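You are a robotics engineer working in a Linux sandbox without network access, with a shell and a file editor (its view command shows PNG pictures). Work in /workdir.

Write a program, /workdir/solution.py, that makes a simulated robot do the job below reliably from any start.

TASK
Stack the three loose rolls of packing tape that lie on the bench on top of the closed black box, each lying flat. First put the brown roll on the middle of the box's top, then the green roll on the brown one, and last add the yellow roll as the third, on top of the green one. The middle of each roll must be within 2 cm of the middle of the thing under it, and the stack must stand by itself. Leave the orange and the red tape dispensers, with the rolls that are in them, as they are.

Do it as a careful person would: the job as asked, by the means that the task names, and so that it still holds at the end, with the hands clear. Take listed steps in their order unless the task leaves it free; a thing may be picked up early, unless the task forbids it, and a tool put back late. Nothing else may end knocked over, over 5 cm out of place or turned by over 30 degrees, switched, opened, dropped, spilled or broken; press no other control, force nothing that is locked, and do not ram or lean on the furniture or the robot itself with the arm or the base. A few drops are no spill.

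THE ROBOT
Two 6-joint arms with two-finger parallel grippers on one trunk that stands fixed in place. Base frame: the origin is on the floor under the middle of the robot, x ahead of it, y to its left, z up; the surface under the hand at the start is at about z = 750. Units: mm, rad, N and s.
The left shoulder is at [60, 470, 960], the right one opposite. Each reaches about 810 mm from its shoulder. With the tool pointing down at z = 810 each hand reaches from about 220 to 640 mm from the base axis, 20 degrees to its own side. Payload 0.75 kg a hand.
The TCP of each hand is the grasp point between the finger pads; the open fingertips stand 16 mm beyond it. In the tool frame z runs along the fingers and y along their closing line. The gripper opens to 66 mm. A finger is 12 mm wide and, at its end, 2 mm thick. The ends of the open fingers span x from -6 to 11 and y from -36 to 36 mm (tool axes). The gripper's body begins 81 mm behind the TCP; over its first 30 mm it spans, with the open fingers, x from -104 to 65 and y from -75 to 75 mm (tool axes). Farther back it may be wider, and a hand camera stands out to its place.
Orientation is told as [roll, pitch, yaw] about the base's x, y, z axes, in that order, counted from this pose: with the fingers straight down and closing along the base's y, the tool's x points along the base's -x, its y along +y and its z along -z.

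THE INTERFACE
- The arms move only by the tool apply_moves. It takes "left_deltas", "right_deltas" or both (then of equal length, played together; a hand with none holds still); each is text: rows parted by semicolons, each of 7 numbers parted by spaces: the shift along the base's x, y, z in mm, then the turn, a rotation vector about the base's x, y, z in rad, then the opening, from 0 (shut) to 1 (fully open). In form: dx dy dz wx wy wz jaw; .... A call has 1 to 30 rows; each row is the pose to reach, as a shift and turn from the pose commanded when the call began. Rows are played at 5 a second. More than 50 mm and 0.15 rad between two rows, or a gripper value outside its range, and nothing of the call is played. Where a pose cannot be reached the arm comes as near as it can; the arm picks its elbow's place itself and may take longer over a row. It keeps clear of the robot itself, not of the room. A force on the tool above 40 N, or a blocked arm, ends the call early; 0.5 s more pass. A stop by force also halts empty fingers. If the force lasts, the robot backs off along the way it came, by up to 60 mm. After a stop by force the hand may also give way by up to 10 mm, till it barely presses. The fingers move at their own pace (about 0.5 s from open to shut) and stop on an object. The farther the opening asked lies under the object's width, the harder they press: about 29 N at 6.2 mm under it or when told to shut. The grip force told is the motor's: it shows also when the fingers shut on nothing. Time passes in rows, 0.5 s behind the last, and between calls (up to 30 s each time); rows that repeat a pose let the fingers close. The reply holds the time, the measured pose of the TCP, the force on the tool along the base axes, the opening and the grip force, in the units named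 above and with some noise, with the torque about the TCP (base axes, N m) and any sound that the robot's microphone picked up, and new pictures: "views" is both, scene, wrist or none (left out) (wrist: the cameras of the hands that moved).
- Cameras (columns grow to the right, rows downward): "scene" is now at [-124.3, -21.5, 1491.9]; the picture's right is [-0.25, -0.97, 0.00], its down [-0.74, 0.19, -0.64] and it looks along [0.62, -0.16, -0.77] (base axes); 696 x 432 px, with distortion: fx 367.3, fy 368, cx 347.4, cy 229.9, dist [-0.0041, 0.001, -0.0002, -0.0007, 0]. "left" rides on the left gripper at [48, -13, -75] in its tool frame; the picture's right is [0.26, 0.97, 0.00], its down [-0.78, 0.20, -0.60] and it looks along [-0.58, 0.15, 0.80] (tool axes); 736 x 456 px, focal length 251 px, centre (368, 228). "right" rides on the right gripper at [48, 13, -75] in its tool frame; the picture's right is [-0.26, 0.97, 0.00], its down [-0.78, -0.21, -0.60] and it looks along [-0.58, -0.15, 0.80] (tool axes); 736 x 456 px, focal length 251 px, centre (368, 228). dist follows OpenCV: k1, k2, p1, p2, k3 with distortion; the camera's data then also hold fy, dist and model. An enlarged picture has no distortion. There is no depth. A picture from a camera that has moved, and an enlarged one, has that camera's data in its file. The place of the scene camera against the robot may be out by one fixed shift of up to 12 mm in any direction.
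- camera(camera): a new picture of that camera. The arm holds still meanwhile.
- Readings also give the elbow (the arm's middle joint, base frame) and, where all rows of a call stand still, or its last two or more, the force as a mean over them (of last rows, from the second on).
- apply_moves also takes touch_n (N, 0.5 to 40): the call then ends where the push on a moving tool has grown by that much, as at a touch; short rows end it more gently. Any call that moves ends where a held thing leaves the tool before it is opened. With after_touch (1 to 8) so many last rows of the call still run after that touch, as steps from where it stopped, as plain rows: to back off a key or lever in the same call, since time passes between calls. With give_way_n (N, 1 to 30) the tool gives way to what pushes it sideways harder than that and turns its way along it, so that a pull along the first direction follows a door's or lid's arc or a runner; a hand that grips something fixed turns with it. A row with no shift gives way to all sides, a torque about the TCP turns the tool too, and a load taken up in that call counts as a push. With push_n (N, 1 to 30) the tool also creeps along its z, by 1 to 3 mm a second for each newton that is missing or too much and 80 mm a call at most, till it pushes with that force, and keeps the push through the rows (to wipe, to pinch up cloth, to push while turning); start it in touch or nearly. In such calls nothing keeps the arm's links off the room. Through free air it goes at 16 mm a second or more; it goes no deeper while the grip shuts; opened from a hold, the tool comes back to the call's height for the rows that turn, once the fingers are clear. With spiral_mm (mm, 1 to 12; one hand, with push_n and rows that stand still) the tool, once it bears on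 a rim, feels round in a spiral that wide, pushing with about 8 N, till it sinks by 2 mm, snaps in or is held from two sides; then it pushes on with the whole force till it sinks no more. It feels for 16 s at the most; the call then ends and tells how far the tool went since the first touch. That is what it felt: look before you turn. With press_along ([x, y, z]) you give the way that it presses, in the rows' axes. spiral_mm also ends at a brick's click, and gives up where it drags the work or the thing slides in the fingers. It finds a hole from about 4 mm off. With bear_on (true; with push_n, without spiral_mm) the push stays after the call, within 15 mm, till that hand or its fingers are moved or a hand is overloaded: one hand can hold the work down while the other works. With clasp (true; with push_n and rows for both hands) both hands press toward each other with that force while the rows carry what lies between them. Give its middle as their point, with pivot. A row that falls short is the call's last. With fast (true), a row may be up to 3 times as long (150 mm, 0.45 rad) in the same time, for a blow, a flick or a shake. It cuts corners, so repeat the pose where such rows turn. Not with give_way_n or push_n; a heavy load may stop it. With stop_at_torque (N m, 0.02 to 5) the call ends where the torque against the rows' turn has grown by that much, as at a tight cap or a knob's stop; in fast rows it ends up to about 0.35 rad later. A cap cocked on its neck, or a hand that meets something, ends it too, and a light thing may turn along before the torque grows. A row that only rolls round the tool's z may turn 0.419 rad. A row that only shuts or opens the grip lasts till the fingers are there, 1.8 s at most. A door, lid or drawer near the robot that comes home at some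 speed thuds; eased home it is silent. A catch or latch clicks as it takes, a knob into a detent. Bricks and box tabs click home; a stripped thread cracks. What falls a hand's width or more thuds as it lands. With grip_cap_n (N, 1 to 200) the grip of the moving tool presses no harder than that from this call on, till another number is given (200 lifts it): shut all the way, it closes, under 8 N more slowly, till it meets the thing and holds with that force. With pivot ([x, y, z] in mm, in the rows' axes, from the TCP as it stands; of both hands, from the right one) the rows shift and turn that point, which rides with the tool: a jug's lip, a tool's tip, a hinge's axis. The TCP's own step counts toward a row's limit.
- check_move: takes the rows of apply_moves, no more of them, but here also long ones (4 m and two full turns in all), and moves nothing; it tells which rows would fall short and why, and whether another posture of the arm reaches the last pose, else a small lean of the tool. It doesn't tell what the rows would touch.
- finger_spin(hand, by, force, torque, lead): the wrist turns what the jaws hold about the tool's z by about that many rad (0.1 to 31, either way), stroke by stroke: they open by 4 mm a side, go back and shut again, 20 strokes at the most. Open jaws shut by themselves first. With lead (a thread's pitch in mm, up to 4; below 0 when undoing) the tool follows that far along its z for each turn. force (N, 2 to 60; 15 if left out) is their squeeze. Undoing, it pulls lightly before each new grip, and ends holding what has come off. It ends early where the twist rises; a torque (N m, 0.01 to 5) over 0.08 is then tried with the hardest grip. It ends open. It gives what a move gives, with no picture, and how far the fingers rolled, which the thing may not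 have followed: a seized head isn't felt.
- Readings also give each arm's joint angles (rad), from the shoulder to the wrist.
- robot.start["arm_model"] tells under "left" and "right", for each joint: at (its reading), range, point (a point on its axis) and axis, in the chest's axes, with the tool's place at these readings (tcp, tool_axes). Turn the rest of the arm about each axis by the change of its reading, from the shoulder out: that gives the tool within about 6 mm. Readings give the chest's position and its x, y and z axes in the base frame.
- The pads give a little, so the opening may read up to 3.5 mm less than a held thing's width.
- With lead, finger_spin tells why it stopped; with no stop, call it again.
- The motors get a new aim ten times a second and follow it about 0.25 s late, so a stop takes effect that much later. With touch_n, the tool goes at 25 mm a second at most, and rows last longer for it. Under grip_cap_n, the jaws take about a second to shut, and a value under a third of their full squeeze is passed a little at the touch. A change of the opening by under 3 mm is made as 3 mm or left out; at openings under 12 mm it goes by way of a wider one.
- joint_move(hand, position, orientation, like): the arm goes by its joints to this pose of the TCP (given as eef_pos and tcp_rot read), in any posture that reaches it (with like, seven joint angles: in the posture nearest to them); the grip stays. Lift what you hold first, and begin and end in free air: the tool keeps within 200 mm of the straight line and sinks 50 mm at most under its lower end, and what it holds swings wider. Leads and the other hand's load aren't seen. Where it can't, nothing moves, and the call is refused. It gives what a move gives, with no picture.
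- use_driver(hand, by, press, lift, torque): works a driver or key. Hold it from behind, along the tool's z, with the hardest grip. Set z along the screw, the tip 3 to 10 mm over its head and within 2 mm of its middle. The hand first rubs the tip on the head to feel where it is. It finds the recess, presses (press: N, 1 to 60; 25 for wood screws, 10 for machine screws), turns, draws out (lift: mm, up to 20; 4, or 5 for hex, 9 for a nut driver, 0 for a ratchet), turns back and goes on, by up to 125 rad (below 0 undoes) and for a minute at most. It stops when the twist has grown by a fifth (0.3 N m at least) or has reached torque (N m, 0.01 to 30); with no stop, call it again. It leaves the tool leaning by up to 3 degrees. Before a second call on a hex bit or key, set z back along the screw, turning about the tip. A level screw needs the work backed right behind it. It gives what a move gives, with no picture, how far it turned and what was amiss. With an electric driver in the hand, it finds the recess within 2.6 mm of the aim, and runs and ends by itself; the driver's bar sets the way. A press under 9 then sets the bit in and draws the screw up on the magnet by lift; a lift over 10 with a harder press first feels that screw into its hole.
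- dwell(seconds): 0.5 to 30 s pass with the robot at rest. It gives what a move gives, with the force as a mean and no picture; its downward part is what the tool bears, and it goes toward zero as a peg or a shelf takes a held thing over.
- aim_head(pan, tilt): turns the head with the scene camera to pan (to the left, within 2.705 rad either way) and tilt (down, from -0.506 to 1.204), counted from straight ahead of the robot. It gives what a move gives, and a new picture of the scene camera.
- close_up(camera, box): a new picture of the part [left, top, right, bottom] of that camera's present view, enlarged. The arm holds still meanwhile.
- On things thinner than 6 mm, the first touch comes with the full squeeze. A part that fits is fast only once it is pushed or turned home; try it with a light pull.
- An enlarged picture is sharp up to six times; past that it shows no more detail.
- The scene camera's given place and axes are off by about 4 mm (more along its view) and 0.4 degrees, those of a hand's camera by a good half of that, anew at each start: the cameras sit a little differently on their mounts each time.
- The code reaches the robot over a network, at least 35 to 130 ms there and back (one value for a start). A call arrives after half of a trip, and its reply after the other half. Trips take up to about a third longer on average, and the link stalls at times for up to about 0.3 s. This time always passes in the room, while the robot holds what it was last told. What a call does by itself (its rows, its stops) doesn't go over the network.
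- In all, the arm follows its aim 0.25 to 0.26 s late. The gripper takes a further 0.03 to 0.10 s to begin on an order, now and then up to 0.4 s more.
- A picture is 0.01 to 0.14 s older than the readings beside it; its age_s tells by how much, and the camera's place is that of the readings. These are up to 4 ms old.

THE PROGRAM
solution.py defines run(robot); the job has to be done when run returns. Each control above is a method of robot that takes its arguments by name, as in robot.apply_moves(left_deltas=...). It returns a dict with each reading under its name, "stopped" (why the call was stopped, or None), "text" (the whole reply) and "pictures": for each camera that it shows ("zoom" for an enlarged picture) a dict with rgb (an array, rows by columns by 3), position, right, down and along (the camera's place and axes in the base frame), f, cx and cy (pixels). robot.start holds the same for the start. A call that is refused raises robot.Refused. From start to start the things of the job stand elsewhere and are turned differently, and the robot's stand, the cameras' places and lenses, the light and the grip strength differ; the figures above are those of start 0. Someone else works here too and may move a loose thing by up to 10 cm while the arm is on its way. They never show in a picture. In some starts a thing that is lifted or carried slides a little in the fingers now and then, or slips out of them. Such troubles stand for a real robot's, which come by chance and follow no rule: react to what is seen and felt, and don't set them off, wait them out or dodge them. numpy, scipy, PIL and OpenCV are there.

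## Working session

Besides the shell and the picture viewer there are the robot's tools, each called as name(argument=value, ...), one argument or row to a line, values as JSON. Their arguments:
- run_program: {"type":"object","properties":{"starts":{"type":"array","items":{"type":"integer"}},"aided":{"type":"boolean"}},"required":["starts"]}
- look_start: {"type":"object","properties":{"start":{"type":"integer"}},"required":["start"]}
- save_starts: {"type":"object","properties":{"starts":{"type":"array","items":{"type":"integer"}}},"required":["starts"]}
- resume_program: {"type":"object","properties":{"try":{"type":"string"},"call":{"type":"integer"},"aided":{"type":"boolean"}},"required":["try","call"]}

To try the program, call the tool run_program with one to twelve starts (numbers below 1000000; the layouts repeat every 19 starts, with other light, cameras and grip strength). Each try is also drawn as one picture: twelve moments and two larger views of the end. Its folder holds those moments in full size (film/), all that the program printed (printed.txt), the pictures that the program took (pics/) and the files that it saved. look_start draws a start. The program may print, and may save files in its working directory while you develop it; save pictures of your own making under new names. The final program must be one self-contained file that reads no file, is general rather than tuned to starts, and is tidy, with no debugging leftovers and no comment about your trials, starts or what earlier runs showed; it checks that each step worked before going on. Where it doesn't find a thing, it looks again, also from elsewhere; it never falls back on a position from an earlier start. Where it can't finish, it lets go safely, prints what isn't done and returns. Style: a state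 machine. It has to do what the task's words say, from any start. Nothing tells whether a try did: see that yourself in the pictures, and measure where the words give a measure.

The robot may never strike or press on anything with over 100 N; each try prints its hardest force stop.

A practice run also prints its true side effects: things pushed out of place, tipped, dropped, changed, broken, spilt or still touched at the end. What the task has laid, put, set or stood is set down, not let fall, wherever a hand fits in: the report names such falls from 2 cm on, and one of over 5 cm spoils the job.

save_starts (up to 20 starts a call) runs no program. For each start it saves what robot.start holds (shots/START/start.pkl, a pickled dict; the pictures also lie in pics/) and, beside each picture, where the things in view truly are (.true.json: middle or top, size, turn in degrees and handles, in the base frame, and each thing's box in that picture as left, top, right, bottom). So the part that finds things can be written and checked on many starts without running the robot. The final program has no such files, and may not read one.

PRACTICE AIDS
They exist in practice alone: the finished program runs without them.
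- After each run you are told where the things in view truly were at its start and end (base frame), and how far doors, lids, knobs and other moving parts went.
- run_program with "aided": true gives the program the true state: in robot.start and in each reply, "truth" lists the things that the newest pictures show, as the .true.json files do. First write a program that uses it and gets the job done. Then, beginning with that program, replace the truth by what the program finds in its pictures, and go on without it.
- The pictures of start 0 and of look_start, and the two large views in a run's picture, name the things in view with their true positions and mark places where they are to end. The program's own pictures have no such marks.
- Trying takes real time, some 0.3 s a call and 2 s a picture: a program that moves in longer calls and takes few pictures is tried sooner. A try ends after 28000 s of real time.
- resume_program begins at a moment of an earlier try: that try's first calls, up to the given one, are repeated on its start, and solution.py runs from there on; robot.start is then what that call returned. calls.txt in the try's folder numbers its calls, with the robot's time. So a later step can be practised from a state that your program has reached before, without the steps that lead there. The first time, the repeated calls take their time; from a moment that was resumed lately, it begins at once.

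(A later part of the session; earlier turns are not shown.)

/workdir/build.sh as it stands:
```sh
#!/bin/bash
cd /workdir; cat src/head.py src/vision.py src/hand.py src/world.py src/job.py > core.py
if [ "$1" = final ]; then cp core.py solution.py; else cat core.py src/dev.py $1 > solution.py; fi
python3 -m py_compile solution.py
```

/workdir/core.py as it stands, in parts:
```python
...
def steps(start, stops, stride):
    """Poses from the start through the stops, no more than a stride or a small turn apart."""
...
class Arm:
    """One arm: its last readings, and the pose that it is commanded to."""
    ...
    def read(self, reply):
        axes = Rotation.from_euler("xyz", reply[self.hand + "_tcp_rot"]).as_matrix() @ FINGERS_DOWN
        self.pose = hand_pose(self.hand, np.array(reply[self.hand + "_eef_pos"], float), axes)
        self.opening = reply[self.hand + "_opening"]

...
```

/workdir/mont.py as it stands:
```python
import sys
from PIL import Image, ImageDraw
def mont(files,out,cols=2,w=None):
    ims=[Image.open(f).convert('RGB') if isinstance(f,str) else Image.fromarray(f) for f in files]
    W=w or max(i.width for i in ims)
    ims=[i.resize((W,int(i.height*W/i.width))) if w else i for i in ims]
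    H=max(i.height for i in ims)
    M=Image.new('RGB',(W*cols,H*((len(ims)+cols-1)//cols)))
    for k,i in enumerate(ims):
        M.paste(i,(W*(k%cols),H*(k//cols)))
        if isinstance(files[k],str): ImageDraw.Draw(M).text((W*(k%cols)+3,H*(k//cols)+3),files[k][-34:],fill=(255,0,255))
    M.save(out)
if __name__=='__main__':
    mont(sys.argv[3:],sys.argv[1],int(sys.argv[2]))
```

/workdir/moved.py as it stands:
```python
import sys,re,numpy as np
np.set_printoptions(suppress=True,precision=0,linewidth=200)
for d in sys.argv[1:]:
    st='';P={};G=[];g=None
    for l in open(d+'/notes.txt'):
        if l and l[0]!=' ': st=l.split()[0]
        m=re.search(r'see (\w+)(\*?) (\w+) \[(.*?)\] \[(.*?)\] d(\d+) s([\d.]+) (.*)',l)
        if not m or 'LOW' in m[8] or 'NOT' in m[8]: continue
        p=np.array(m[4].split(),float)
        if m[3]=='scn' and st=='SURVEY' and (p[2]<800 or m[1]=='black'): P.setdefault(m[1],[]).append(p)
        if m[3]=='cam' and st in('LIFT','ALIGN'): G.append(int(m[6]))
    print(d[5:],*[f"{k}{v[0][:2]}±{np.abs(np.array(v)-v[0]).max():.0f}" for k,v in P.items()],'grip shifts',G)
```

```bash
cd /workdir && python3 moved.py runs/008_*; for d in runs/008_*; do grep -c "" $d/notes.txt >/dev/null; awk '/^LIFT/{s=1} /^RELEASE/{s=0} s&&/ move /{for(i=1;i<=NF;i++) if($i=="o") printf "%s ",$(i+1)} /^RELEASE/{printf "| "}' $d/notes.txt; echo; done; ./build.sh final; cp solution.py good_v1.py; ./build.sh
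```

```text
008_start1012 black[301. -86.]±1 brown[345. 128.]±0 green[ 336. -241.]±0 yellow[ 534. -210.]±0 grip shifts [6, 1, 5, 0, 7, 0]
008_start123456 black[331. -53.]±2 brown[332. 143.]±0 green[ 322. -226.]±0 yellow[ 521. -196.]±0 grip shifts [3, 1, 3, 0, 3, 0]
008_start20013 black[323. -24.]±2 brown[346. 184.]±0 green[ 336. -185.]±1 yellow[ 535. -155.]±1 grip shifts [10, 4, 3, 0, 2, 1]
008_start300014 black[348. -23.]±4 brown[339. 184.]±0 green[ 328. -185.]±0 yellow[ 528. -154.]±0 grip shifts [6, 1, 4, 2, 1, 4]
008_start4015 black[319. -18.]±3 brown[340. 191.]±0 green[ 330. -178.]±1 yellow[ 529. -148.]±0 grip shifts [7, 1, 2, 0, 2, 0]
008_start55016 black[330.  34.]±1 brown[334. 245.]±0 green[ 325. -124.]±0 yellow[527. -94.]±0 grip shifts [5, 0, 6, 1, 1, 1]
008_start676017 black[288. -69.]±3 brown[335. 137.]±0 green[ 328. -232.]±0 yellow[ 529. -201.]±0 grip shifts [3, 2, 2, 4, 5, 0]
008_start7018 black[331. -24.]±6 brown[348. 190.]±0 green[ 339. -179.]±0 yellow[ 538. -149.]±3 grip shifts [7, 1, 1, 1, 5, 0]
008_start888019 black[286. -60.]±4 brown[334. 147.]±0 green[ 323. -222.]±0 yellow[ 522. -192.]±2 grip shifts [2, 1, 1, 6, 2, 0]
008_start90020 black[334. -19.]±1 brown[326. 186.]±0 green[ 318. -182.]±0 yellow[ 518. -152.]±0 grip shifts [1, 1, 2, 1, 2, 0]
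15.8 15.8 15.8 15.8 | 15.0 15.0 15.0 15.0 | 14.5 14.5 14.5 14.5 | 
13.9 13.9 13.9 13.9 | 17.0 17.0 17.0 17.1 | 13.0 13.0 13.0 13.0 | 
13.4 13.4 13.4 13.4 | 16.8 16.8 16.8 16.8 16.8 | 12.0 12.0 12.0 12.0 12.0 | 
14.9 14.9 14.9 14.6 | 15.5 14.9 14.9 15.2 | 13.9 13.6 13.6 13.3 | 
11.8 11.8 11.8 12.2 | 16.7 16.7 16.7 16.7 16.7 17.1 16.7 | 14.4 14.4 14.4 14.4 14.4 | 
12.2 12.2 12.2 12.2 | 17.5 17.5 17.5 17.9 17.5 17.5 17.5 | 14.4 14.4 14.4 14.4 | 
14.6 13.9 13.9 13.9 14.1 | 16.5 16.5 16.5 16.6 | 14.6 14.6 14.6 14.6 | 
13.7 13.7 13.7 13.7 13.7 | 16.8 16.8 16.8 16.8 | 12.5 12.5 12.5 12.5 12.5 | 
14.7 14.7 14.7 14.7 | 16.1 14.0 14.0 14.0 14.0 | 12.2 12.2 12.2 12.2 12.2 | 
11.9 11.9 11.9 11.9 | 15.0 15.0 15.0 15.0 14.7 14.7 | 11.9 11.9 11.9 11.9 11.9 | 
```

```bash
cd /workdir && cat > drop.py <<'E'

# ---- provoked weak grip during one carry
_D={'n':0}
_mv0=Arm.move
def _mv2(self,stops,jaw=None,stride=35.0,**o):
    if _ST['s']=='carry' and len(stops)>1:
        if 'rng' not in _D:
            _D['rng']=np.random.default_rng(int(np.asarray(self.robot.start['pictures']['scene']['rgb']).sum())%2**31+SALT)
            _D['which']=_D['rng'].integers(1,4); _D['frac']=_D['rng'].uniform(0.05,0.9)
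        _D['n']+=1
        if _D['n']==_D['which']:
            P=steps(self.command,stops,stride); k=max(1,int(len(P)*_D['frac']))
            print('WEAK carry',_D['n'],'row',k,'of',len(P),'at',np.round(P[k-1][:3]))
            _mv0(self,list(P[:k]),jaw,stride+1)
            ok=_mv0(self,list(P[k:]),jaw,stride+1,grip_cap_n=CAP)
            _mv0(self,[self.command],jaw,stride,grip_cap_n=200)
            return ok
    return _mv0(self,stops,jaw,stride,**o)
Arm.move=_mv2
E
(cat drop.py; echo "SALT=0; CAP=1.0") > x.py; ./build.sh x.py
```

```text
(no output)
```

run_program(
  starts=[0,1,2,3],
  aided=true,
)

```text
start 0: the program ran to its end; ended at 104 s after 82 calls; force stops 0; side effects: none; picture: runs/009_start0/film.png
truly, at the start (base frame, mm): tape roll middle [340.0, 90.0, 774.0], turned -90.0 degrees; tape box middle [307.0, -114.0, 800.0], turned 27.0 degrees; tape roll middle [330.0, -280.0, 774.0], turned -90.0 degrees; tape roll middle [530.0, -250.0, 774.0], turned -90.0 degrees; tape dispenser middle [390.0, -448.0, 783.0], turned -60.0 degrees; tape dispenser middle [716.0, -430.0, 783.0], turned -2.0 degrees; green tape roll middle [348.0, -445.0, 784.0], turned to -0.0 degrees (shut 0.0, open 360.0); anti-slip strip pack middle [242.0, -465.0, 757.0], turned -88.0 degrees; used tape strip middle [642.0, 46.0, 768.0], its own corners [[663.0, -79.0, 750.0], [658.0, 172.0, 791.0], [620.0, 171.0, 777.0], [625.0, -80.0, 750.0]], 100% lying open; shoe box middle [412.0, -657.0, 790.0], turned -90.0 degrees; stretch film roll middle [475.0, -669.0, 776.0], turned -120.0 degrees; yellow tape roll middle [692.0, -462.0, 784.0], turned to -0.0 degrees (shut 0.0, open 360.0)
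truly, at the end (base frame, mm): tape roll middle [309.0, -115.0, 874.0], turned -76.0 degrees; tape box middle [307.0, -114.0, 800.0], turned 27.0 degrees; tape roll middle [311.0, -115.0, 922.0], turned -73.0 degrees; tape roll middle [313.0, -115.0, 970.0], turned -67.0 degrees; tape dispenser middle [390.0, -448.0, 783.0], turned -60.0 degrees; tape dispenser middle [716.0, -430.0, 783.0], turned -2.0 degrees; green tape roll middle [348.0, -445.0, 784.0], turned to -0.0 degrees (shut 0.0, open 360.0); anti-slip strip pack middle [242.0, -465.0, 757.0], turned -88.0 degrees; shoe box middle [412.0, -657.0, 790.0], turned -90.0 degrees; stretch film roll middle [475.0, -669.0, 776.0], turned -120.0 degrees
truly, parts that move: green tape roll turns from 0 (shut) to 360 (open) degrees: -0 at the start, -0 to -0 on the way, -0 at the end; yellow tape roll turns from 0 (shut) to 360 (open) degrees: -0 at the start, -0 to -0 on the way, -0 at the end; tare key slides from 0 (shut) to 3 (open) mm: -0 at the start, -0 to -0 on the way, -0 at the end; scale power key slides from 0 (shut) to 3 (open) mm: -0 at the start, -0 to -0 on the way, -0 at the end; printer power key slides from 0 (shut) to 3 (open) mm: -0 at the start, -0 to -0 on the way, -0 at the end
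taking the brown roll with the right hand
WEAK carry 1 row 4 of 13 at [370.  41. 918.]
taking the green roll with the right hand
taking the yellow roll with the right hand
done; off the middle by brown 2 mm, green 2 mm, yellow 2 mm

start 1: the program ran to its end; ended at 99 s after 80 calls; force stops 0; side effects: none; picture: runs/009_start1/film.png
truly, at the start (base frame, mm): tape roll middle [340.0, 140.0, 774.0], turned -90.0 degrees; tape box middle [315.0, -56.0, 800.0], turned 158.0 degrees; tape roll middle [330.0, -230.0, 774.0], turned -90.0 degrees; tape roll middle [530.0, -200.0, 774.0], turned -90.0 degrees; tape dispenser middle [376.0, -377.0, 783.0], turned 89.0 degrees; tape dispenser middle [631.0, -374.0, 783.0], turned -63.0 degrees; green tape roll middle [410.0, -401.0, 784.0], turned to -0.0 degrees (shut 0.0, open 360.0); used tape strip middle [643.0, 96.0, 768.0], its own corners [[663.0, -29.0, 750.0], [658.0, 222.0, 791.0], [620.0, 221.0, 777.0], [625.0, -30.0, 750.0]], 100% lying open; anti-slip strip pack middle [242.0, -415.0, 757.0], turned -89.0 degrees; yellow tape roll middle [592.0, -367.0, 784.0], turned to -0.0 degrees (shut 0.0, open 360.0)
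truly, at the end (base frame, mm): tape roll middle [315.0, -58.0, 874.0], turned -46.0 degrees; tape box middle [315.0, -56.0, 800.0], turned 158.0 degrees; tape roll middle [316.0, -59.0, 922.0], turned -93.0 degrees; tape roll middle [319.0, -59.0, 970.0], turned -68.0 degrees; tape dispenser middle [376.0, -377.0, 783.0], turned 89.0 degrees; tape dispenser middle [631.0, -374.0, 783.0], turned -63.0 degrees; green tape roll middle [410.0, -401.0, 784.0], turned to -0.0 degrees (shut 0.0, open 360.0); anti-slip strip pack middle [242.0, -415.0, 757.0], turned -89.0 degrees; shoe box middle [412.0, -607.0, 790.0], turned -90.0 degrees; stretch film roll middle [475.0, -619.0, 776.0], turned -120.0 degrees; yellow tape roll middle [592.0, -367.0, 784.0], turned to -0.0 degrees (shut 0.0, open 360.0)
truly, parts that move: green tape roll turns from 0 (shut) to 360 (open) degrees: -0 at the start, -0 to -0 on the way, -0 at the end; yellow tape roll turns from 0 (shut) to 360 (open) degrees: -0 at the start, -0 to -0 on the way, -0 at the end; tare key slides from 0 (shut) to 3 (open) mm: -0 at the start, -0 to -0 on the way, -0 at the end; scale power key slides from 0 (shut) to 3 (open) mm: -0 at the start, -0 to -0 on the way, -0 at the end; printer power key slides from 0 (shut) to 3 (open) mm: -0 at the start, -0 to -0 on the way, -0 at the end
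taking the brown roll with the left hand
WEAK carry 1 row 9 of 14 at [358.  51. 937.]
taking the green roll with the right hand
taking the yellow roll with the right hand
done; off the middle by brown 2 mm, green 2 mm, yellow 3 mm

start 2: the program ran to its end; ended at 103 s after 80 calls; force stops 0; side effects: none; picture: runs/009_start2/film.png
truly, at the start (base frame, mm): tape roll middle [340.0, 190.0, 774.0], turned -90.0 degrees; tape box middle [319.0, -17.0, 800.0], turned -72.0 degrees; tape roll middle [330.0, -180.0, 774.0], turned -90.0 degrees; tape roll middle [530.0, -150.0, 774.0], turned -90.0 degrees; tape dispenser middle [374.0, -348.0, 783.0], turned -100.0 degrees; tape dispenser middle [651.0, -331.0, 783.0], turned 9.0 degrees; green tape roll middle [344.0, -319.0, 784.0], turned to -0.0 degrees (shut 0.0, open 360.0); used tape strip middle [643.0, 146.0, 768.0], its own corners [[663.0, 21.0, 750.0], [658.0, 272.0, 791.0], [620.0, 271.0, 777.0], [625.0, 20.0, 750.0]], 100% lying open; anti-slip strip pack middle [242.0, -365.0, 757.0], turned -89.0 degrees
truly, at the end (base frame, mm): tape roll middle [321.0, -20.0, 874.0], turned -61.0 degrees; tape box middle [319.0, -17.0, 800.0], turned -72.0 degrees; tape roll middle [323.0, -21.0, 922.0], turned -96.0 degrees; tape roll middle [324.0, -21.0, 970.0], turned -96.0 degrees; tape dispenser middle [374.0, -348.0, 783.0], turned -100.0 degrees; tape dispenser middle [651.0, -331.0, 783.0], turned 9.0 degrees; green tape roll middle [344.0, -319.0, 784.0], turned to -0.0 degrees (shut 0.0, open 360.0); shoe box middle [412.0, -557.0, 790.0], turned -90.0 degrees; anti-slip strip pack middle [242.0, -365.0, 757.0], turned -89.0 degrees; stretch film roll middle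 [475.0, -569.0, 776.0], turned -120.0 degrees; yellow tape roll middle [633.0, -367.0, 784.0], turned to -0.0 degrees (shut 0.0, open 360.0)
truly, parts that move: green tape roll turns from 0 (shut) to 360 (open) degrees: -0 at the start, -0 to -0 on the way, -0 at the end; yellow tape roll turns from 0 (shut) to 360 (open) degrees: -0 at the start, -0 to -0 on the way, -0 at the end; tare key slides from 0 (shut) to 3 (open) mm: -0 at the start, -0 to -0 on the way, -0 at the end; scale power key slides from 0 (shut) to 3 (open) mm: -0 at the start, -0 to -0 on the way, -0 at the end; printer power key slides from 0 (shut) to 3 (open) mm: -0 at the start, -0 to -0 on the way, -0 at the end
taking the brown roll with the left hand
taking the green roll with the right hand
WEAK carry 2 row 9 of 15 at [ 354. -141.  970.]
taking the yellow roll with the right hand
done; off the middle by brown 4 mm, green 2 mm, yellow 1 mm

start 3: the program ran to its end; ended at 108 s after 80 calls; force stops 0; side effects: none; picture: runs/009_start3/film.png
truly, at the start (base frame, mm): tape roll middle [390.0, 140.0, 774.0], turned -90.0 degrees; tape box middle [355.0, -65.0, 800.0], turned -137.0 degrees; tape roll middle [380.0, -230.0, 774.0], turned -90.0 degrees; tape roll middle [580.0, -200.0, 774.0], turned -90.0 degrees; tape dispenser middle [478.0, -413.0, 783.0], turned -4.0 degrees; tape dispenser middle [744.0, -512.0, 783.0], turned -26.0 degrees; anti-slip strip pack middle [292.0, -415.0, 757.0], turned -89.0 degrees; green tape roll middle [452.0, -445.0, 784.0], turned to -0.0 degrees (shut 0.0, open 360.0); used tape strip middle [693.0, 96.0, 768.0], its own corners [[713.0, -29.0, 750.0], [708.0, 222.0, 791.0], [670.0, 221.0, 777.0], [675.0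, -30.0, 750.0]], 100% lying open
truly, at the end (base frame, mm): tape roll middle [357.0, -67.0, 874.0], turned -47.0 degrees; tape box middle [355.0, -65.0, 800.0], turned -137.0 degrees; tape roll middle [359.0, -68.0, 922.0], turned -93.0 degrees; tape roll middle [362.0, -69.0, 970.0], turned -40.0 degrees; tape dispenser middle [478.0, -413.0, 783.0], turned -4.0 degrees; tape dispenser middle [744.0, -512.0, 783.0], turned -26.0 degrees; anti-slip strip pack middle [292.0, -415.0, 757.0], turned -89.0 degrees; green tape roll middle [452.0, -445.0, 784.0], turned to -0.0 degrees (shut 0.0, open 360.0); shoe box middle [462.0, -607.0, 790.0], turned -90.0 degrees; stretch film roll middle [525.0, -619.0, 776.0], turned -120.0 degrees
truly, parts that move: green tape roll turns from 0 (shut) to 360 (open) degrees: -0 at the start, -0 to -0 on the way, -0 at the end; yellow tape roll turns from 0 (shut) to 360 (open) degrees: -0 at the start, -0 to -0 on the way, -0 at the end; tare key slides from 0 (shut) to 3 (open) mm: -0 at the start, -0 to -0 on the way, -0 at the end; scale power key slides from 0 (shut) to 3 (open) mm: -0 at the start, -0 to -0 on the way, -0 at the end; printer power key slides from 0 (shut) to 3 (open) mm: -0 at the start, -0 to -0 on the way, -0 at the end
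taking the brown roll with the left hand
taking the green roll with the right hand
WEAK carry 2 row 10 of 15 at [ 388. -180.  977.]
taking the yellow roll with the right hand
done; off the middle by brown 1 mm, green 2 mm, yellow 3 mm
```

```bash
cd /workdir && python3 - <<'E'
s=open('drop.py').read()
a=s.index("            _mv0(self,list(P[:k])"); b=s.index("    return _mv0(self,stops")
s=s[:a]+'''            _mv0(self,list(P[:k]),jaw,stride+1)
            _mv0(self,list(P[k:k+HOLD]),self.opening+4.0,stride+1)
            _mv0(self,[self.command],0,stride)
            return False
'''+s[b:]
open('drop.py','w').write(s)
E
(cat drop.py; echo "SALT=0; HOLD=2") > x.py; ./build.sh x.py
```

```text
(no output)
```

run_program(
  starts=[0,1,2,3,4,5],
  aided=true,
)

```text
start 0: the program ran to its end; ended at 139 s after 104 calls; force stops 0; side effects: none; picture: runs/010_start0/film.png
truly, at the start (base frame, mm): tape roll middle [340.0, 90.0, 774.0], turned -90.0 degrees; tape box middle [307.0, -114.0, 800.0], turned 27.0 degrees; tape roll middle [330.0, -280.0, 774.0], turned -90.0 degrees; tape roll middle [530.0, -250.0, 774.0], turned -90.0 degrees; tape dispenser middle [390.0, -448.0, 783.0], turned -60.0 degrees; tape dispenser middle [716.0, -430.0, 783.0], turned -2.0 degrees; green tape roll middle [348.0, -445.0, 784.0], turned to -0.0 degrees (shut 0.0, open 360.0); anti-slip strip pack middle [242.0, -465.0, 757.0], turned -88.0 degrees; used tape strip middle [642.0, 46.0, 768.0], its own corners [[663.0, -79.0, 750.0], [658.0, 172.0, 791.0], [620.0, 171.0, 777.0], [625.0, -80.0, 750.0]], 100% lying open; shoe box middle [412.0, -657.0, 790.0], turned -90.0 degrees; stretch film roll middle [475.0, -669.0, 776.0], turned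 -120.0 degrees; yellow tape roll middle [692.0, -462.0, 784.0], turned to -0.0 degrees (shut 0.0, open 360.0)
truly, at the end (base frame, mm): tape roll middle [310.0, -115.0, 874.0], turned -42.0 degrees; tape box middle [307.0, -114.0, 800.0], turned 27.0 degrees; tape roll middle [311.0, -115.0, 922.0], turned -77.0 degrees; tape roll middle [311.0, -116.0, 970.0], turned -67.0 degrees; tape dispenser middle [390.0, -448.0, 783.0], turned -60.0 degrees; tape dispenser middle [716.0, -430.0, 783.0], turned -2.0 degrees; green tape roll middle [348.0, -445.0, 784.0], turned to -0.0 degrees (shut 0.0, open 360.0); anti-slip strip pack middle [242.0, -465.0, 757.0], turned -88.0 degrees; shoe box middle [412.0, -657.0, 790.0], turned -90.0 degrees; stretch film roll middle [475.0, -669.0, 776.0], turned -120.0 degrees
truly, parts that move: green tape roll turns from 0 (shut) to 360 (open) degrees: -0 at the start, -0 to -0 on the way, -0 at the end; yellow tape roll turns from 0 (shut) to 360 (open) degrees: -0 at the start, -0 to -0 on the way, -0 at the end; tare key slides from 0 (shut) to 3 (open) mm: -0 at the start, -0 to -0 on the way, -0 at the end; scale power key slides from 0 (shut) to 3 (open) mm: -0 at the start, -0 to -0 on the way, -0 at the end; printer power key slides from 0 (shut) to 3 (open) mm: -0 at the start, -0 to -0 on the way, -0 at the end
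taking the brown roll with the right hand
WEAK carry 1 row 4 of 13 at [370.  40. 916.]
the brown roll slipped out of the fingers; looking again
taking the brown roll with the right hand
taking the green roll with the right hand
taking the yellow roll with the right hand
done; off the middle by brown 3 mm, green 2 mm, yellow 2 mm

start 1: the program ran to its end; ended at 140 s after 110 calls; force stops 0; side effects: none; picture: runs/010_start1/film.png
truly, at the start (base frame, mm): tape roll middle [340.0, 140.0, 774.0], turned -90.0 degrees; tape box middle [315.0, -56.0, 800.0], turned 158.0 degrees; tape roll middle [330.0, -230.0, 774.0], turned -90.0 degrees; tape roll middle [530.0, -200.0, 774.0], turned -90.0 degrees; tape dispenser middle [376.0, -377.0, 783.0], turned 89.0 degrees; tape dispenser middle [631.0, -374.0, 783.0], turned -63.0 degrees; green tape roll middle [410.0, -401.0, 784.0], turned to -0.0 degrees (shut 0.0, open 360.0); used tape strip middle [643.0, 96.0, 768.0], its own corners [[663.0, -29.0, 750.0], [658.0, 222.0, 791.0], [620.0, 221.0, 777.0], [625.0, -30.0, 750.0]], 100% lying open; anti-slip strip pack middle [242.0, -415.0, 757.0], turned -89.0 degrees; yellow tape roll middle [592.0, -367.0, 784.0], turned to -0.0 degrees (shut 0.0, open 360.0)
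truly, at the end (base frame, mm): tape roll middle [313.0, -58.0, 874.0], turned -24.0 degrees; tape box middle [315.0, -56.0, 800.0], turned 158.0 degrees; tape roll middle [314.0, -58.0, 922.0], turned -93.0 degrees; tape roll middle [316.0, -59.0, 970.0], turned -66.0 degrees; tape dispenser middle [376.0, -377.0, 783.0], turned 89.0 degrees; tape dispenser middle [631.0, -374.0, 783.0], turned -63.0 degrees; green tape roll middle [410.0, -401.0, 784.0], turned to -0.0 degrees (shut 0.0, open 360.0); anti-slip strip pack middle [242.0, -415.0, 757.0], turned -89.0 degrees; shoe box middle [412.0, -607.0, 790.0], turned -90.0 degrees; stretch film roll middle [475.0, -619.0, 776.0], turned -120.0 degrees; yellow tape roll middle [592.0, -367.0, 784.0], turned to -0.0 degrees (shut 0.0, open 360.0)
truly, parts that move: green tape roll turns from 0 (shut) to 360 (open) degrees: -0 at the start, -0 to -0 on the way, -0 at the end; yellow tape roll turns from 0 (shut) to 360 (open) degrees: -0 at the start, -0 to -0 on the way, -0 at the end; tare key slides from 0 (shut) to 3 (open) mm: -0 at the start, -0 to -0 on the way, -0 at the end; scale power key slides from 0 (shut) to 3 (open) mm: -0 at the start, -0 to -0 on the way, -0 at the end; printer power key slides from 0 (shut) to 3 (open) mm: -0 at the start, -0 to -0 on the way, -0 at the end
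taking the brown roll with the left hand
WEAK carry 1 row 9 of 14 at [357.  51. 936.]
the brown roll slipped out of the fingers; looking again
taking the brown roll with the left hand
taking the green roll with the right hand
taking the yellow roll with the right hand
done; off the middle by brown 2 mm, green 1 mm, yellow 2 mm

start 2: the program ran to its end; ended at 178 s after 136 calls; force stops 0; side effects: none; picture: runs/010_start2/film.png
truly, at the start (base frame, mm): tape roll middle [340.0, 190.0, 774.0], turned -90.0 degrees; tape box middle [319.0, -17.0, 800.0], turned -72.0 degrees; tape roll middle [330.0, -180.0, 774.0], turned -90.0 degrees; tape roll middle [530.0, -150.0, 774.0], turned -90.0 degrees; tape dispenser middle [374.0, -348.0, 783.0], turned -100.0 degrees; tape dispenser middle [651.0, -331.0, 783.0], turned 9.0 degrees; green tape roll middle [344.0, -319.0, 784.0], turned to -0.0 degrees (shut 0.0, open 360.0); used tape strip middle [643.0, 146.0, 768.0], its own corners [[663.0, 21.0, 750.0], [658.0, 272.0, 791.0], [620.0, 271.0, 777.0], [625.0, 20.0, 750.0]], 100% lying open; anti-slip strip pack middle [242.0, -365.0, 757.0], turned -89.0 degrees
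truly, at the end (base frame, mm): tape roll middle [324.0, -22.0, 874.0], turned -55.0 degrees; tape box middle [319.0, -17.0, 800.0], turned -72.0 degrees; tape roll middle [325.0, -22.0, 922.0], turned 104.0 degrees; tape roll middle [326.0, -22.0, 970.0], turned -98.0 degrees; tape dispenser middle [374.0, -348.0, 783.0], turned -100.0 degrees; tape dispenser middle [651.0, -331.0, 783.0], turned 9.0 degrees; green tape roll middle [344.0, -319.0, 784.0], turned to -0.0 degrees (shut 0.0, open 360.0); shoe box middle [412.0, -557.0, 790.0], turned -90.0 degrees; anti-slip strip pack middle [242.0, -366.0, 757.0], turned -88.0 degrees; stretch film roll middle [475.0, -569.0, 776.0], turned -120.0 degrees; yellow tape roll middle [633.0, -367.0, 784.0], turned to -0.0 degrees (shut 0.0, open 360.0)
truly, parts that move: green tape roll turns from 0 (shut) to 360 (open) degrees: -0 at the start, -0 to -0 on the way, -0 at the end; yellow tape roll turns from 0 (shut) to 360 (open) degrees: -0 at the start, -0 to -0 on the way, -0 at the end; tare key slides from 0 (shut) to 3 (open) mm: -0 at the start, -0 to -0 on the way, -0 at the end; scale power key slides from 0 (shut) to 3 (open) mm: -0 at the start, -0 to -0 on the way, -0 at the end; printer power key slides from 0 (shut) to 3 (open) mm: -0 at the start, -0 to -0 on the way, -0 at the end
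taking the brown roll with the left hand
taking the green roll with the right hand
WEAK carry 2 row 9 of 15 at [ 353. -141.  969.]
the green roll slipped out of the fingers; looking again
taking the green roll with the right hand
taking the green roll with the left hand
taking the yellow roll with the right hand
done; off the middle by brown 7 mm, green 1 mm, yellow 1 mm

start 3: the program ran to its end; ended at 140 s after 102 calls; force stops 0; side effects: none; picture: runs/010_start3/film.png
truly, at the start (base frame, mm): tape roll middle [390.0, 140.0, 774.0], turned -90.0 degrees; tape box middle [355.0, -65.0, 800.0], turned -137.0 degrees; tape roll middle [380.0, -230.0, 774.0], turned -90.0 degrees; tape roll middle [580.0, -200.0, 774.0], turned -90.0 degrees; tape dispenser middle [478.0, -413.0, 783.0], turned -4.0 degrees; tape dispenser middle [744.0, -512.0, 783.0], turned -26.0 degrees; anti-slip strip pack middle [292.0, -415.0, 757.0], turned -89.0 degrees; green tape roll middle [452.0, -445.0, 784.0], turned to -0.0 degrees (shut 0.0, open 360.0); used tape strip middle [693.0, 96.0, 768.0], its own corners [[713.0, -29.0, 750.0], [708.0, 222.0, 791.0], [670.0, 221.0, 777.0], [675.0, -30.0, 750.0]], 100% lying open
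truly, at the end (base frame, mm): tape roll middle [357.0, -68.0, 874.0], turned -50.0 degrees; tape box middle [355.0, -65.0, 800.0], turned -137.0 degrees; tape roll middle [360.0, -69.0, 922.0], turned -36.0 degrees; tape roll middle [361.0, -71.0, 970.0], turned -75.0 degrees; tape dispenser middle [478.0, -413.0, 783.0], turned -4.0 degrees; tape dispenser middle [744.0, -512.0, 783.0], turned -26.0 degrees; anti-slip strip pack middle [292.0, -415.0, 757.0], turned -89.0 degrees; green tape roll middle [452.0, -445.0, 784.0], turned to -0.0 degrees (shut 0.0, open 360.0); shoe box middle [462.0, -607.0, 790.0], turned -90.0 degrees; stretch film roll middle [525.0, -619.0, 776.0], turned -120.0 degrees
truly, parts that move: green tape roll turns from 0 (shut) to 360 (open) degrees: -0 at the start, -0 to -0 on the way, -0 at the end; yellow tape roll turns from 0 (shut) to 360 (open) degrees: -0 at the start, -0 to -0 on the way, -0 at the end; tare key slides from 0 (shut) to 3 (open) mm: -0 at the start, -0 to -0 on the way, -0 at the end; scale power key slides from 0 (shut) to 3 (open) mm: -0 at the start, -0 to -0 on the way, -0 at the end; printer power key slides from 0 (shut) to 3 (open) mm: -0 at the start, -0 to -0 on the way, -0 at the end; print key slides from 0 (shut) to 3 (open) mm: -0 at the start, -0 to -0 on the way, -0 at the end
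taking the brown roll with the left hand
taking the green roll with the right hand
WEAK carry 2 row 10 of 15 at [ 388. -181.  977.]
the green roll slipped out of the fingers; looking again
taking the green roll with the right hand
taking the yellow roll with the right hand
done; off the middle by brown 3 mm, green 2 mm, yellow 2 mm

start 4: the program ran to its end; ended at 131 s after 102 calls; force stops 0; side effects: none; picture: runs/010_start4/film.png
truly, at the start (base frame, mm): tape roll middle [340.0, 190.0, 774.0], turned -90.0 degrees; tape box middle [346.0, -18.0, 800.0], turned -165.0 degrees; tape roll middle [330.0, -180.0, 774.0], turned -90.0 degrees; tape roll middle [530.0, -150.0, 774.0], turned -90.0 degrees; tape dispenser middle [365.0, -369.0, 783.0], turned -90.0 degrees; tape dispenser middle [678.0, -418.0, 783.0], turned 93.0 degrees; used tape strip middle [642.0, 146.0, 768.0], its own corners [[663.0, 21.0, 750.0], [658.0, 272.0, 791.0], [620.0, 271.0, 777.0], [625.0, 20.0, 750.0]], 100% lying open; green tape roll middle [330.0, -346.0, 784.0], turned to -0.0 degrees (shut 0.0, open 360.0); anti-slip strip pack middle [242.0, -365.0, 757.0], turned -88.0 degrees
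truly, at the end (base frame, mm): tape roll middle [349.0, -19.0, 874.0], turned -71.0 degrees; tape box middle [346.0, -18.0, 800.0], turned -165.0 degrees; tape roll middle [350.0, -20.0, 922.0], turned -150.0 degrees; tape roll middle [352.0, -22.0, 970.0], turned -88.0 degrees; tape dispenser middle [365.0, -369.0, 783.0], turned -90.0 degrees; tape dispenser middle [678.0, -418.0, 783.0], turned 93.0 degrees; green tape roll middle [330.0, -346.0, 784.0], turned to -0.0 degrees (shut 0.0, open 360.0); shoe box middle [412.0, -557.0, 790.0], turned -90.0 degrees; anti-slip strip pack middle [240.0, -366.0, 757.0], turned -88.0 degrees; stretch film roll middle [475.0, -569.0, 776.0], turned -120.0 degrees
truly, parts that move: green tape roll turns from 0 (shut) to 360 (open) degrees: -0 at the start, -0 to -0 on the way, -0 at the end; yellow tape roll turns from 0 (shut) to 360 (open) degrees: -0 at the start, -0 to -0 on the way, -0 at the end; tare key slides from 0 (shut) to 3 (open) mm: -0 at the start, -0 to -0 on the way, -0 at the end; scale power key slides from 0 (shut) to 3 (open) mm: -0 at the start, -0 to -0 on the way, -0 at the end; printer power key slides from 0 (shut) to 3 (open) mm: -0 at the start, -0 to -0 on the way, -0 at the end
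taking the brown roll with the left hand
taking the green roll with the right hand
WEAK carry 2 row 3 of 14 at [ 360. -209.  874.]
the green roll slipped out of the fingers; looking again
taking the green roll with the right hand
taking the yellow roll with the right hand
done; off the middle by brown 2 mm, green 2 mm, yellow 3 mm

start 5: the program ran to its end; ended at 138 s after 101 calls; force stops 0; side effects: none; picture: runs/010_start5/film.png
truly, at the start (base frame, mm): tape roll middle [340.0, 140.0, 774.0], turned -90.0 degrees; tape box middle [297.0, -76.0, 800.0], turned 161.0 degrees; tape roll middle [330.0, -230.0, 774.0], turned -90.0 degrees; tape roll middle [530.0, -200.0, 774.0], turned -90.0 degrees; tape dispenser middle [383.0, -415.0, 783.0], turned -96.0 degrees; tape dispenser middle [699.0, -453.0, 783.0], turned -16.0 degrees; green tape roll middle [351.0, -388.0, 784.0], turned to -0.0 degrees (shut 0.0, open 360.0); anti-slip strip pack middle [242.0, -415.0, 757.0], turned -88.0 degrees; yellow tape roll middle [668.0, -478.0, 784.0], turned to -0.0 degrees (shut 0.0, open 360.0)
truly, at the end (base frame, mm): tape roll middle [298.0, -78.0, 874.0], turned -68.0 degrees; tape box middle [297.0, -76.0, 800.0], turned 161.0 degrees; tape roll middle [298.0, -79.0, 922.0], turned -67.0 degrees; tape roll middle [298.0, -80.0, 970.0], turned -67.0 degrees; tape dispenser middle [383.0, -415.0, 783.0], turned -96.0 degrees; tape dispenser middle [699.0, -453.0, 783.0], turned -16.0 degrees; green tape roll middle [351.0, -388.0, 784.0], turned to -0.0 degrees (shut 0.0, open 360.0); anti-slip strip pack middle [242.0, -415.0, 757.0], turned -88.0 degrees; shoe box middle [412.0, -607.0, 790.0], turned -90.0 degrees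; stretch film roll middle [475.0, -619.0, 776.0], turned -120.0 degrees
truly, parts that move: green tape roll turns from 0 (shut) to 360 (open) degrees: -0 at the start, -0 to -0 on the way, -0 at the end; yellow tape roll turns from 0 (shut) to 360 (open) degrees: -0 at the start, -0 to -0 on the way, -0 at the end; tare key slides from 0 (shut) to 3 (open) mm: -0 at the start, -0 to -0 on the way, -0 at the end; scale power key slides from 0 (shut) to 3 (open) mm: -0 at the start, -0 to -0 on the way, -0 at the end; printer power key slides from 0 (shut) to 3 (open) mm: -0 at the start, -0 to -0 on the way, -0 at the end
taking the brown roll with the left hand
WEAK carry 1 row 6 of 15 at [371. 123. 917.]
the brown roll slipped out of the fingers; looking again
taking the brown roll with the left hand
taking the green roll with the right hand
taking the yellow roll with the right hand
done; off the middle by brown 1 mm, green 1 mm, yellow 1 mm
```

```bash
cd /workdir && ls runs | tail -8 && cat > nv.sh <<'E'
#!/bin/bash
# compact view of notes: nv.sh RUN FROM_PATTERN LINES
awk '/^      lag/{printf " %s",$0; next}{printf "\n%s",$0}' $1/notes.txt | sed 's/  */ /g' | sed -n "/$2/,\$p" | head -${3:-60} | cut -c1-${4:-170}
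E
chmod +x nv.sh; ./nv.sh runs/010_start2 "^LOST" 62; for d in runs/010_start[01345]; do echo $d; ./nv.sh $d "^LOST" 18 | grep "see.*scn\|cpu\|APPROACH" | grep -v black; done
```

```text
009_start2
009_start3
010_start0
010_start1
010_start2
010_start3
010_start4
010_start5
LOST_ROLL
 44 move r t58.4 [351. -95. 981.] F [-5. -8. -3.] o 49.6 lag 1
 45 move r t59.9 [ 349. -95. 1043.] F [-4. -4. -8.] o 49.6 lag -11
CLEAR_VIEW
 47 move r t66.3 [ 301. -460. 1056.] F [12. 2. 5.] o 49.6 lag 3
SURVEY
 49 see black scn [310.7 -8.1 863.2] [0.32] d5 s0.60 err [-8.3 8.9 13.2] true [319. -17. 850.] tilt 0
 49 see brown scn [311.7 -10.7 886.8] [0. 0.] d3 s0.86 err [-8.3 8.3 12.8] true [320. -19. 874.] tilt 0
 50 see green scn [ 225.5 -292.6 828.8] [ 0.13 -0.99] d6 s0.53 err [-6.5 8.4 11.8] true [ 232. -301. 817.] tilt 90
 51 see yellow scn [ 520.2 -140.5 788.4] [-0. 0.] d3 s0.75 err [-9.8 9.5 14.4] true [ 530. -150. 774.] tilt 0
CHOOSE
APPROACH right cost 12.7 grip [ 9.47 45.75 6.97 -0.71 0. -0.71] pick [ 267.17 -275.42 843.05 -0.76 -0.38 1.55]
 52 move r t74.7 [ 232. -206. 913.] F [1. 2. 6.] o 43.7 lag 8
 53 see green cam [ 236. -297.3 818.8] [-0.17 0.99] d15 s0.65 err [4. 3.7 1.8] true [ 232. -301. 817.] tilt 90
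 54 move r t76.7 [ 256. -241. 866.] F [0. 3. 6.] o 43.7 lag 7
 55 see green cam [ 236. -297. 818.5] [-0.17 0.98] d0 s0.55 err [4. 4. 1.5] true [ 232. -301. 817.] tilt 90
TAKE
 56 move r t79.3 [ 277. -278. 832.] F [0. 5. 5.] o 43.7 lag 7
 57 see green cam [ 236. -309. 820.4] [-0.14 0.96] d12 s0.48 err [ 3. -8. 3.4] true [ 233. -301. 817.] tilt 90
 58 move r t81.3 [ 277. -288. 832.] F [1. 6. 5.] o 43.7 lag 7
 59 see green cam [ 235.3 -316.4 814.2] [-0.16 0.92] d10 s0.43 err [ 3.3 -12.4 -2.8] true [ 232. -304. 817.] tilt 90
 60 move r t82.5 [ 277. -289. 831.] F [1. 2. 5.] o 43.7 right hand out of reach, approached as far as the arm can: row 1 (row 1: the arm would mee lag 0
 61 see green cam [ 235.4 -317.2 814.2] [-0.18 0.92] d1 s0.44 err [ 3.4 -12.2 -2.8] true [ 232. -305. 817.] tilt 90
 62 move r t84.1 [ 277. -290. 831.] F [-0. 1. 5.] o 16.2 lag -0
LIFT
 63 move r t85.2 [ 276. -293. 858.] F [ 5. 8. -11.] o 16.2 lag -10
 64 see green cam [ 235.5 -325.6 841.1] [-0.13 0.91] d8 s0.33 LOW err [ 4.5 -16.6 -3.9] true [ 231. -309. 845.] tilt 90
CARRY
 65 move r t90.9 [ 344. -77. 1021.] F [4. 7. 4.] o 15.5 
 66 move r t92.8 [357. -34. 965.] F [1. 1. 5.] o 15.5 lag -4
ALIGN
 67 see green cam [306.9 -16.1 935.8] [0.16 0.18] d19 s0.45 err [-10.1 10.9 -31.2] true [317. -27. 967.] tilt 24
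 68 see green scn [269.9 -18.1 939.8] [0.15 0.16] d28 s0.29 NOTRIGHT LOW err [-47.1 8.9 -26.2] true [317. -27. 966.] tilt 24
 68 see brown* scn [311.6 -10.8 886.7] [0. 0.] d0 s0.58 err [-8.4 8.2 12.7] true [320. -19. 874.] tilt 0
 69 move r t95.2 [368. -38. 964.] F [ 6. 8. -3.] o 15.5 lag -16
 70 see green scn [322.3 -18.3 940.5] [ 0.07 -0.04] d12 s0.11 LOW err [ -6.7 14.7 -18.5] true [329. -33. 959.] tilt 33
LOWER
 71 move r t97.2 [368. -38. 964.] F [-1. -0. 0.] o 15.5 lag -8
 72 see green scn [320.3 -16.5 942.6] [ 0.03 -0.06] d9 s0.11 LOW err [ -8.7 17.5 -15.4] true [329. -34. 958.] tilt 33
 73 move r t99.4 [369. -38. 960.] F [0. 2. 5.] o 15.5 lag -4
 74 see green scn [324.4 -18.5 936.1] [ 0.04 -0.05] d13 s0.12 LOW err [ -5.6 14.5 -18.9] true [330. -33. 955.] tilt 33
 75 move r t101.3 [368. -38. 954.] F [2. 1. 5.] o 15.5 lag -2
 76 see green scn [342.9 -32.3 940.8] [0.04 0.02] d38 s0.19 LOW err [13.9 0.7 -7.2] true [329. -33. 948.] tilt 34
 77 move r t103.5 [370. -38. 953.] F [ 1. 0. 11.] o 15.5 lag 5
 78 see green scn [345.7 -31.9 939.2] [0.07 0. ] d39 s0.19 LOW err [14.7 1.1 -8.8] true [331. -33. 948.] tilt 34
 79 move r t105.7 [371. -37. 952.] F [ 2. 1. 13.] o 15.5 lag 12
 80 see green scn [341.9 -24.7 942. ] [-0.01 -0.13] d33 s0.17 LOW err [ 9.9 7.3 -6. ] true [332. -32. 948.] tilt 35
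 81 move r t107.6 [372. -36. 952.] F [ 0. -1. 19.] o 15.5 lag 19
 82 see green scn [344.8 -28.8 940.7] [-0.01 -0.08] d37 s0.17 LOW err [11.8 2.2 -7.3] true [333. -31. 948.] tilt 36
 82 see brown* scn [310.7 -10.9 886.7] [0. 0.] d1 s0.64 err [-9.3 8.1 13.7] true [320. -19. 873.] tilt 0
RELEASE
 83 move r t109.3 [369. -38. 933.] F [1. 1. 4.] o 50.5 lag 1
 84 move r t110.9 [366. -40. 973.] F [ -0. -1. -10.] o 50.5 lag -26
CLEAR_VIEW
 85 move r t115.7 [ 302. -460. 1050.] F [11. 2. 6.] o 50.5 heard: thud lag -4
SURVEY
 87 see black scn [311. -8.1 862.6] [0.32] d5 s0.60 err [-8. 8.9 12.6] true [319. -17. 850.] tilt 0
 87 see brown scn [315.2 -13.6 886.8] [ 0.01 -0. ] d1 s0.85 err [-8.8 8.4 12.8] true [324. -22. 874.] tilt 0
 88 see green scn [380. 185.4 787.7] [0.01 0. ] d0 s0.76 err [-10. 7.4 13.7] true [390. 178. 774.] tilt 180
 89 see yellow scn [ 520.7 -140.5 788. ] [-0. -0.] d3 s0.75 err [-9.3 9.5 14. ] true [ 530. -150. 774.] tilt 0
CHOOSE
APPROACH left cost 2.5 grip [ 3.42 -45.75 4.34 -0.21 0. -0.98] pick [411.27 218.91 792.44 -0.14 -0.15 -0.7 ]
runs/010_start0
 28 see yellow scn [ 355.4 -165.5 968.3] [ 0.02 -0.02] d3 s0.20 LOW err [ 25.4 114.5 194.3] true [ 330. -280. 774.] tilt 0
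 29 see brown scn [338.7 76.3 776.4] [ 0.01 -0. ] d3 s0.65 err [-1.3 5.3 2.4] true [340. 71. 774.] tilt 0
 30 see green scn [ 329.6 -273.7 773.9] [ 0.01 -0. ] d1 s0.72 err [-0.4 6.3 -0.1] true [ 330. -280. 774.] tilt 0
 31 see yellow scn [ 528.5 -243.4 773.2] [ 0.01 -0. ] d3 s0.76 err [-1.5 6.6 -0.8] true [ 530. -250. 774.] tilt 0
APPROACH right cost 3.4 grip [ 4.54 -44.75 5.06 -0.37 0. -0.93] pick [295.13 86.33 783.28 0.38 -0.06 1.39]
runs/010_start1
 26 see yellow scn [ 347.2 -138.4 967.3] [ 0.04 -0.02] d5 s0.21 LOW err [ 17.2 91.6 193.3] true [ 330. -230. 774.] tilt 0
 27 see brown scn [233.4 133.9 794.8] [-0.58 -0.81] d1 s0.44 LOW err [ 0.4 -6.1 -6.2] true [233. 140. 801.] tilt 90
 28 see brown scn [244.5 143.6 804.9] [0.48 0.78] d3 s0.28 LOW err [11.5 3.6 3.9] true [233. 140. 801.] tilt 90
 29 see green scn [ 322.1 -236.4 774.5] [0.01 0. ] d2 s0.72 err [-7.9 -6.4 0.5] true [ 330. -230. 774.] tilt 0
 30 see yellow scn [ 521. -208.2 774.9] [ 0.01 -0. ] d4 s0.76 err [-9. -8.2 0.9] true [ 530. -200. 774.] tilt 0
 33 see brown scn [232.7 133. 794.4] [-0.58 -0.81] d0 s0.44 LOW err [-0.3 -7. -6.6] true [233. 140. 801.] tilt 90
 34 see brown scn [243.5 141.7 803.4] [0.48 0.8 ] d1 s0.25 LOW err [10.5 1.7 2.4] true [233. 140. 801.] tilt 90
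 37 see brown scn [234. 135. 796.1] [0.58 0.81] d2 s0.46 err [ 1. -5. -4.9] true [233. 140. 801.] tilt 90
 cpu 7.5
APPROACH left cost 5.8 grip [ 9.47 44.75 6.97 -0.71 0. -0.71] pick [277.22 118.46 797.32 -0.68 0.42 0.92]
runs/010_start3
 51 see yellow scn [ 415.5 -147.4 966.3] [ 0.04 -0.05] d8 s0.25 LOW err [ 58.5 -79.4 92.3] true [357. -68. 874.] tilt 0
 51 see brown scn [367.2 -71.4 873.8] [-0. 0.01] d3 s0.86 err [10.2 -3.4 -0.2] true [357. -68. 874.] tilt 0
 52 see green scn [ 541.9 -118.3 774.7] [-0. 0.01] d4 s0.63 err [-38.1 81.7 0.7] true [ 580. -200. 774.] tilt 0
 53 see yellow scn [ 608. -218.7 776.2] [-0. 0.01] d6 s0.73 err [ 28. -18.7 2.2] true [ 580. -200. 774.] tilt 0
APPROACH right cost 2.8 grip [ 3.42 45.75 4.34 -0.21 0. -0.98] pick [ 528.57 -162.09 780.18 -0.08 -0.2 -0.35]
runs/010_start4
 51 see yellow scn [350.7 -96.3 967.6] [ 0.04 -0.01] d6 s0.20 LOW err [ 1.7 -77.3 93.6] true [349. -19. 874.] tilt 0
 51 see brown scn [348.3 -21.6 872.7] [0.01 0. ] d3 s0.86 err [-0.7 -2.6 -1.3] true [349. -19. 874.] tilt 0
 52 see green scn [ 289.8 -199. 774.3] [0.01 0. ] d2 s0.71 err [ 0.8 -2. 0.3] true [ 289. -197. 774.] tilt 0
 53 see yellow scn [ 532.6 -151.6 769.8] [0. 0.] d13 s0.76 err [ 2.6 -1.6 -4.2] true [ 530. -150. 774.] tilt 0
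APPROACH right cost 2.8 grip [ 2.5 45.75 4. -0. 0. -1. ] pick [ 326.49 -226.51 777.93 -0. 0.01 0.87]
runs/010_start5
 30 see yellow scn [ 352.9 -140.3 965.7] [ 0.05 -0.04] d3 s0.21 LOW err [ 22.9 89.7 191.7] true [ 330. -230. 774.] tilt 0
 31 see brown scn [311.7 140.8 769. ] [0.01 0. ] d1 s0.76 err [-2.3 1.8 -5. ] true [314. 139. 774.] tilt 0
 32 see green scn [ 326.8 -227.1 768.7] [0.01 0. ] d0 s0.69 err [-3.2 2.9 -5.3] true [ 330. -230. 774.] tilt 0
 33 see yellow scn [ 526.1 -197.9 768. ] [ 0.01 -0. ] d0 s0.74 err [-3.9 2.1 -6. ] true [ 530. -200. 774.] tilt 0
APPROACH left cost 3.4 grip [ 4.54 -44.75 5.06 -0.37 0. -0.93] pick [356.57 138.47 774.84 -0.39 0.01 -1.57]
```

```bash
cd /workdir && python3 sheet.py runs/010_start2 3 480 50 53 55 57 64 68 && cp pics/a.png pics/b.png && python3 sheet.py runs/010_start1 3 480 25 27 37 && python3 -c "
from PIL import Image
a=Image.open('/workdir/pics/b.png');b=Image.open('/workdir/pics/a.png');c=Image.new('RGB',(a.width,a.height+b.height));c.paste(a,(0,0));c.paste(b,(0,a.height));c.save('/workdir/pics/c.png')"; cat sheet.py
```

```text
import pickle,sys,numpy as np
from mont import mont
s,L=pickle.load(open(sys.argv[1]+'/log.pkl','rb'))
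ims=[]
for i in sys.argv[4:]:
    r=L[int(i)-1][3]
    for c,p in r['pictures'].items(): ims.append(p['rgb'])
mont(ims,'pics/a.png',int(sys.argv[2]),int(sys.argv[3]))
```

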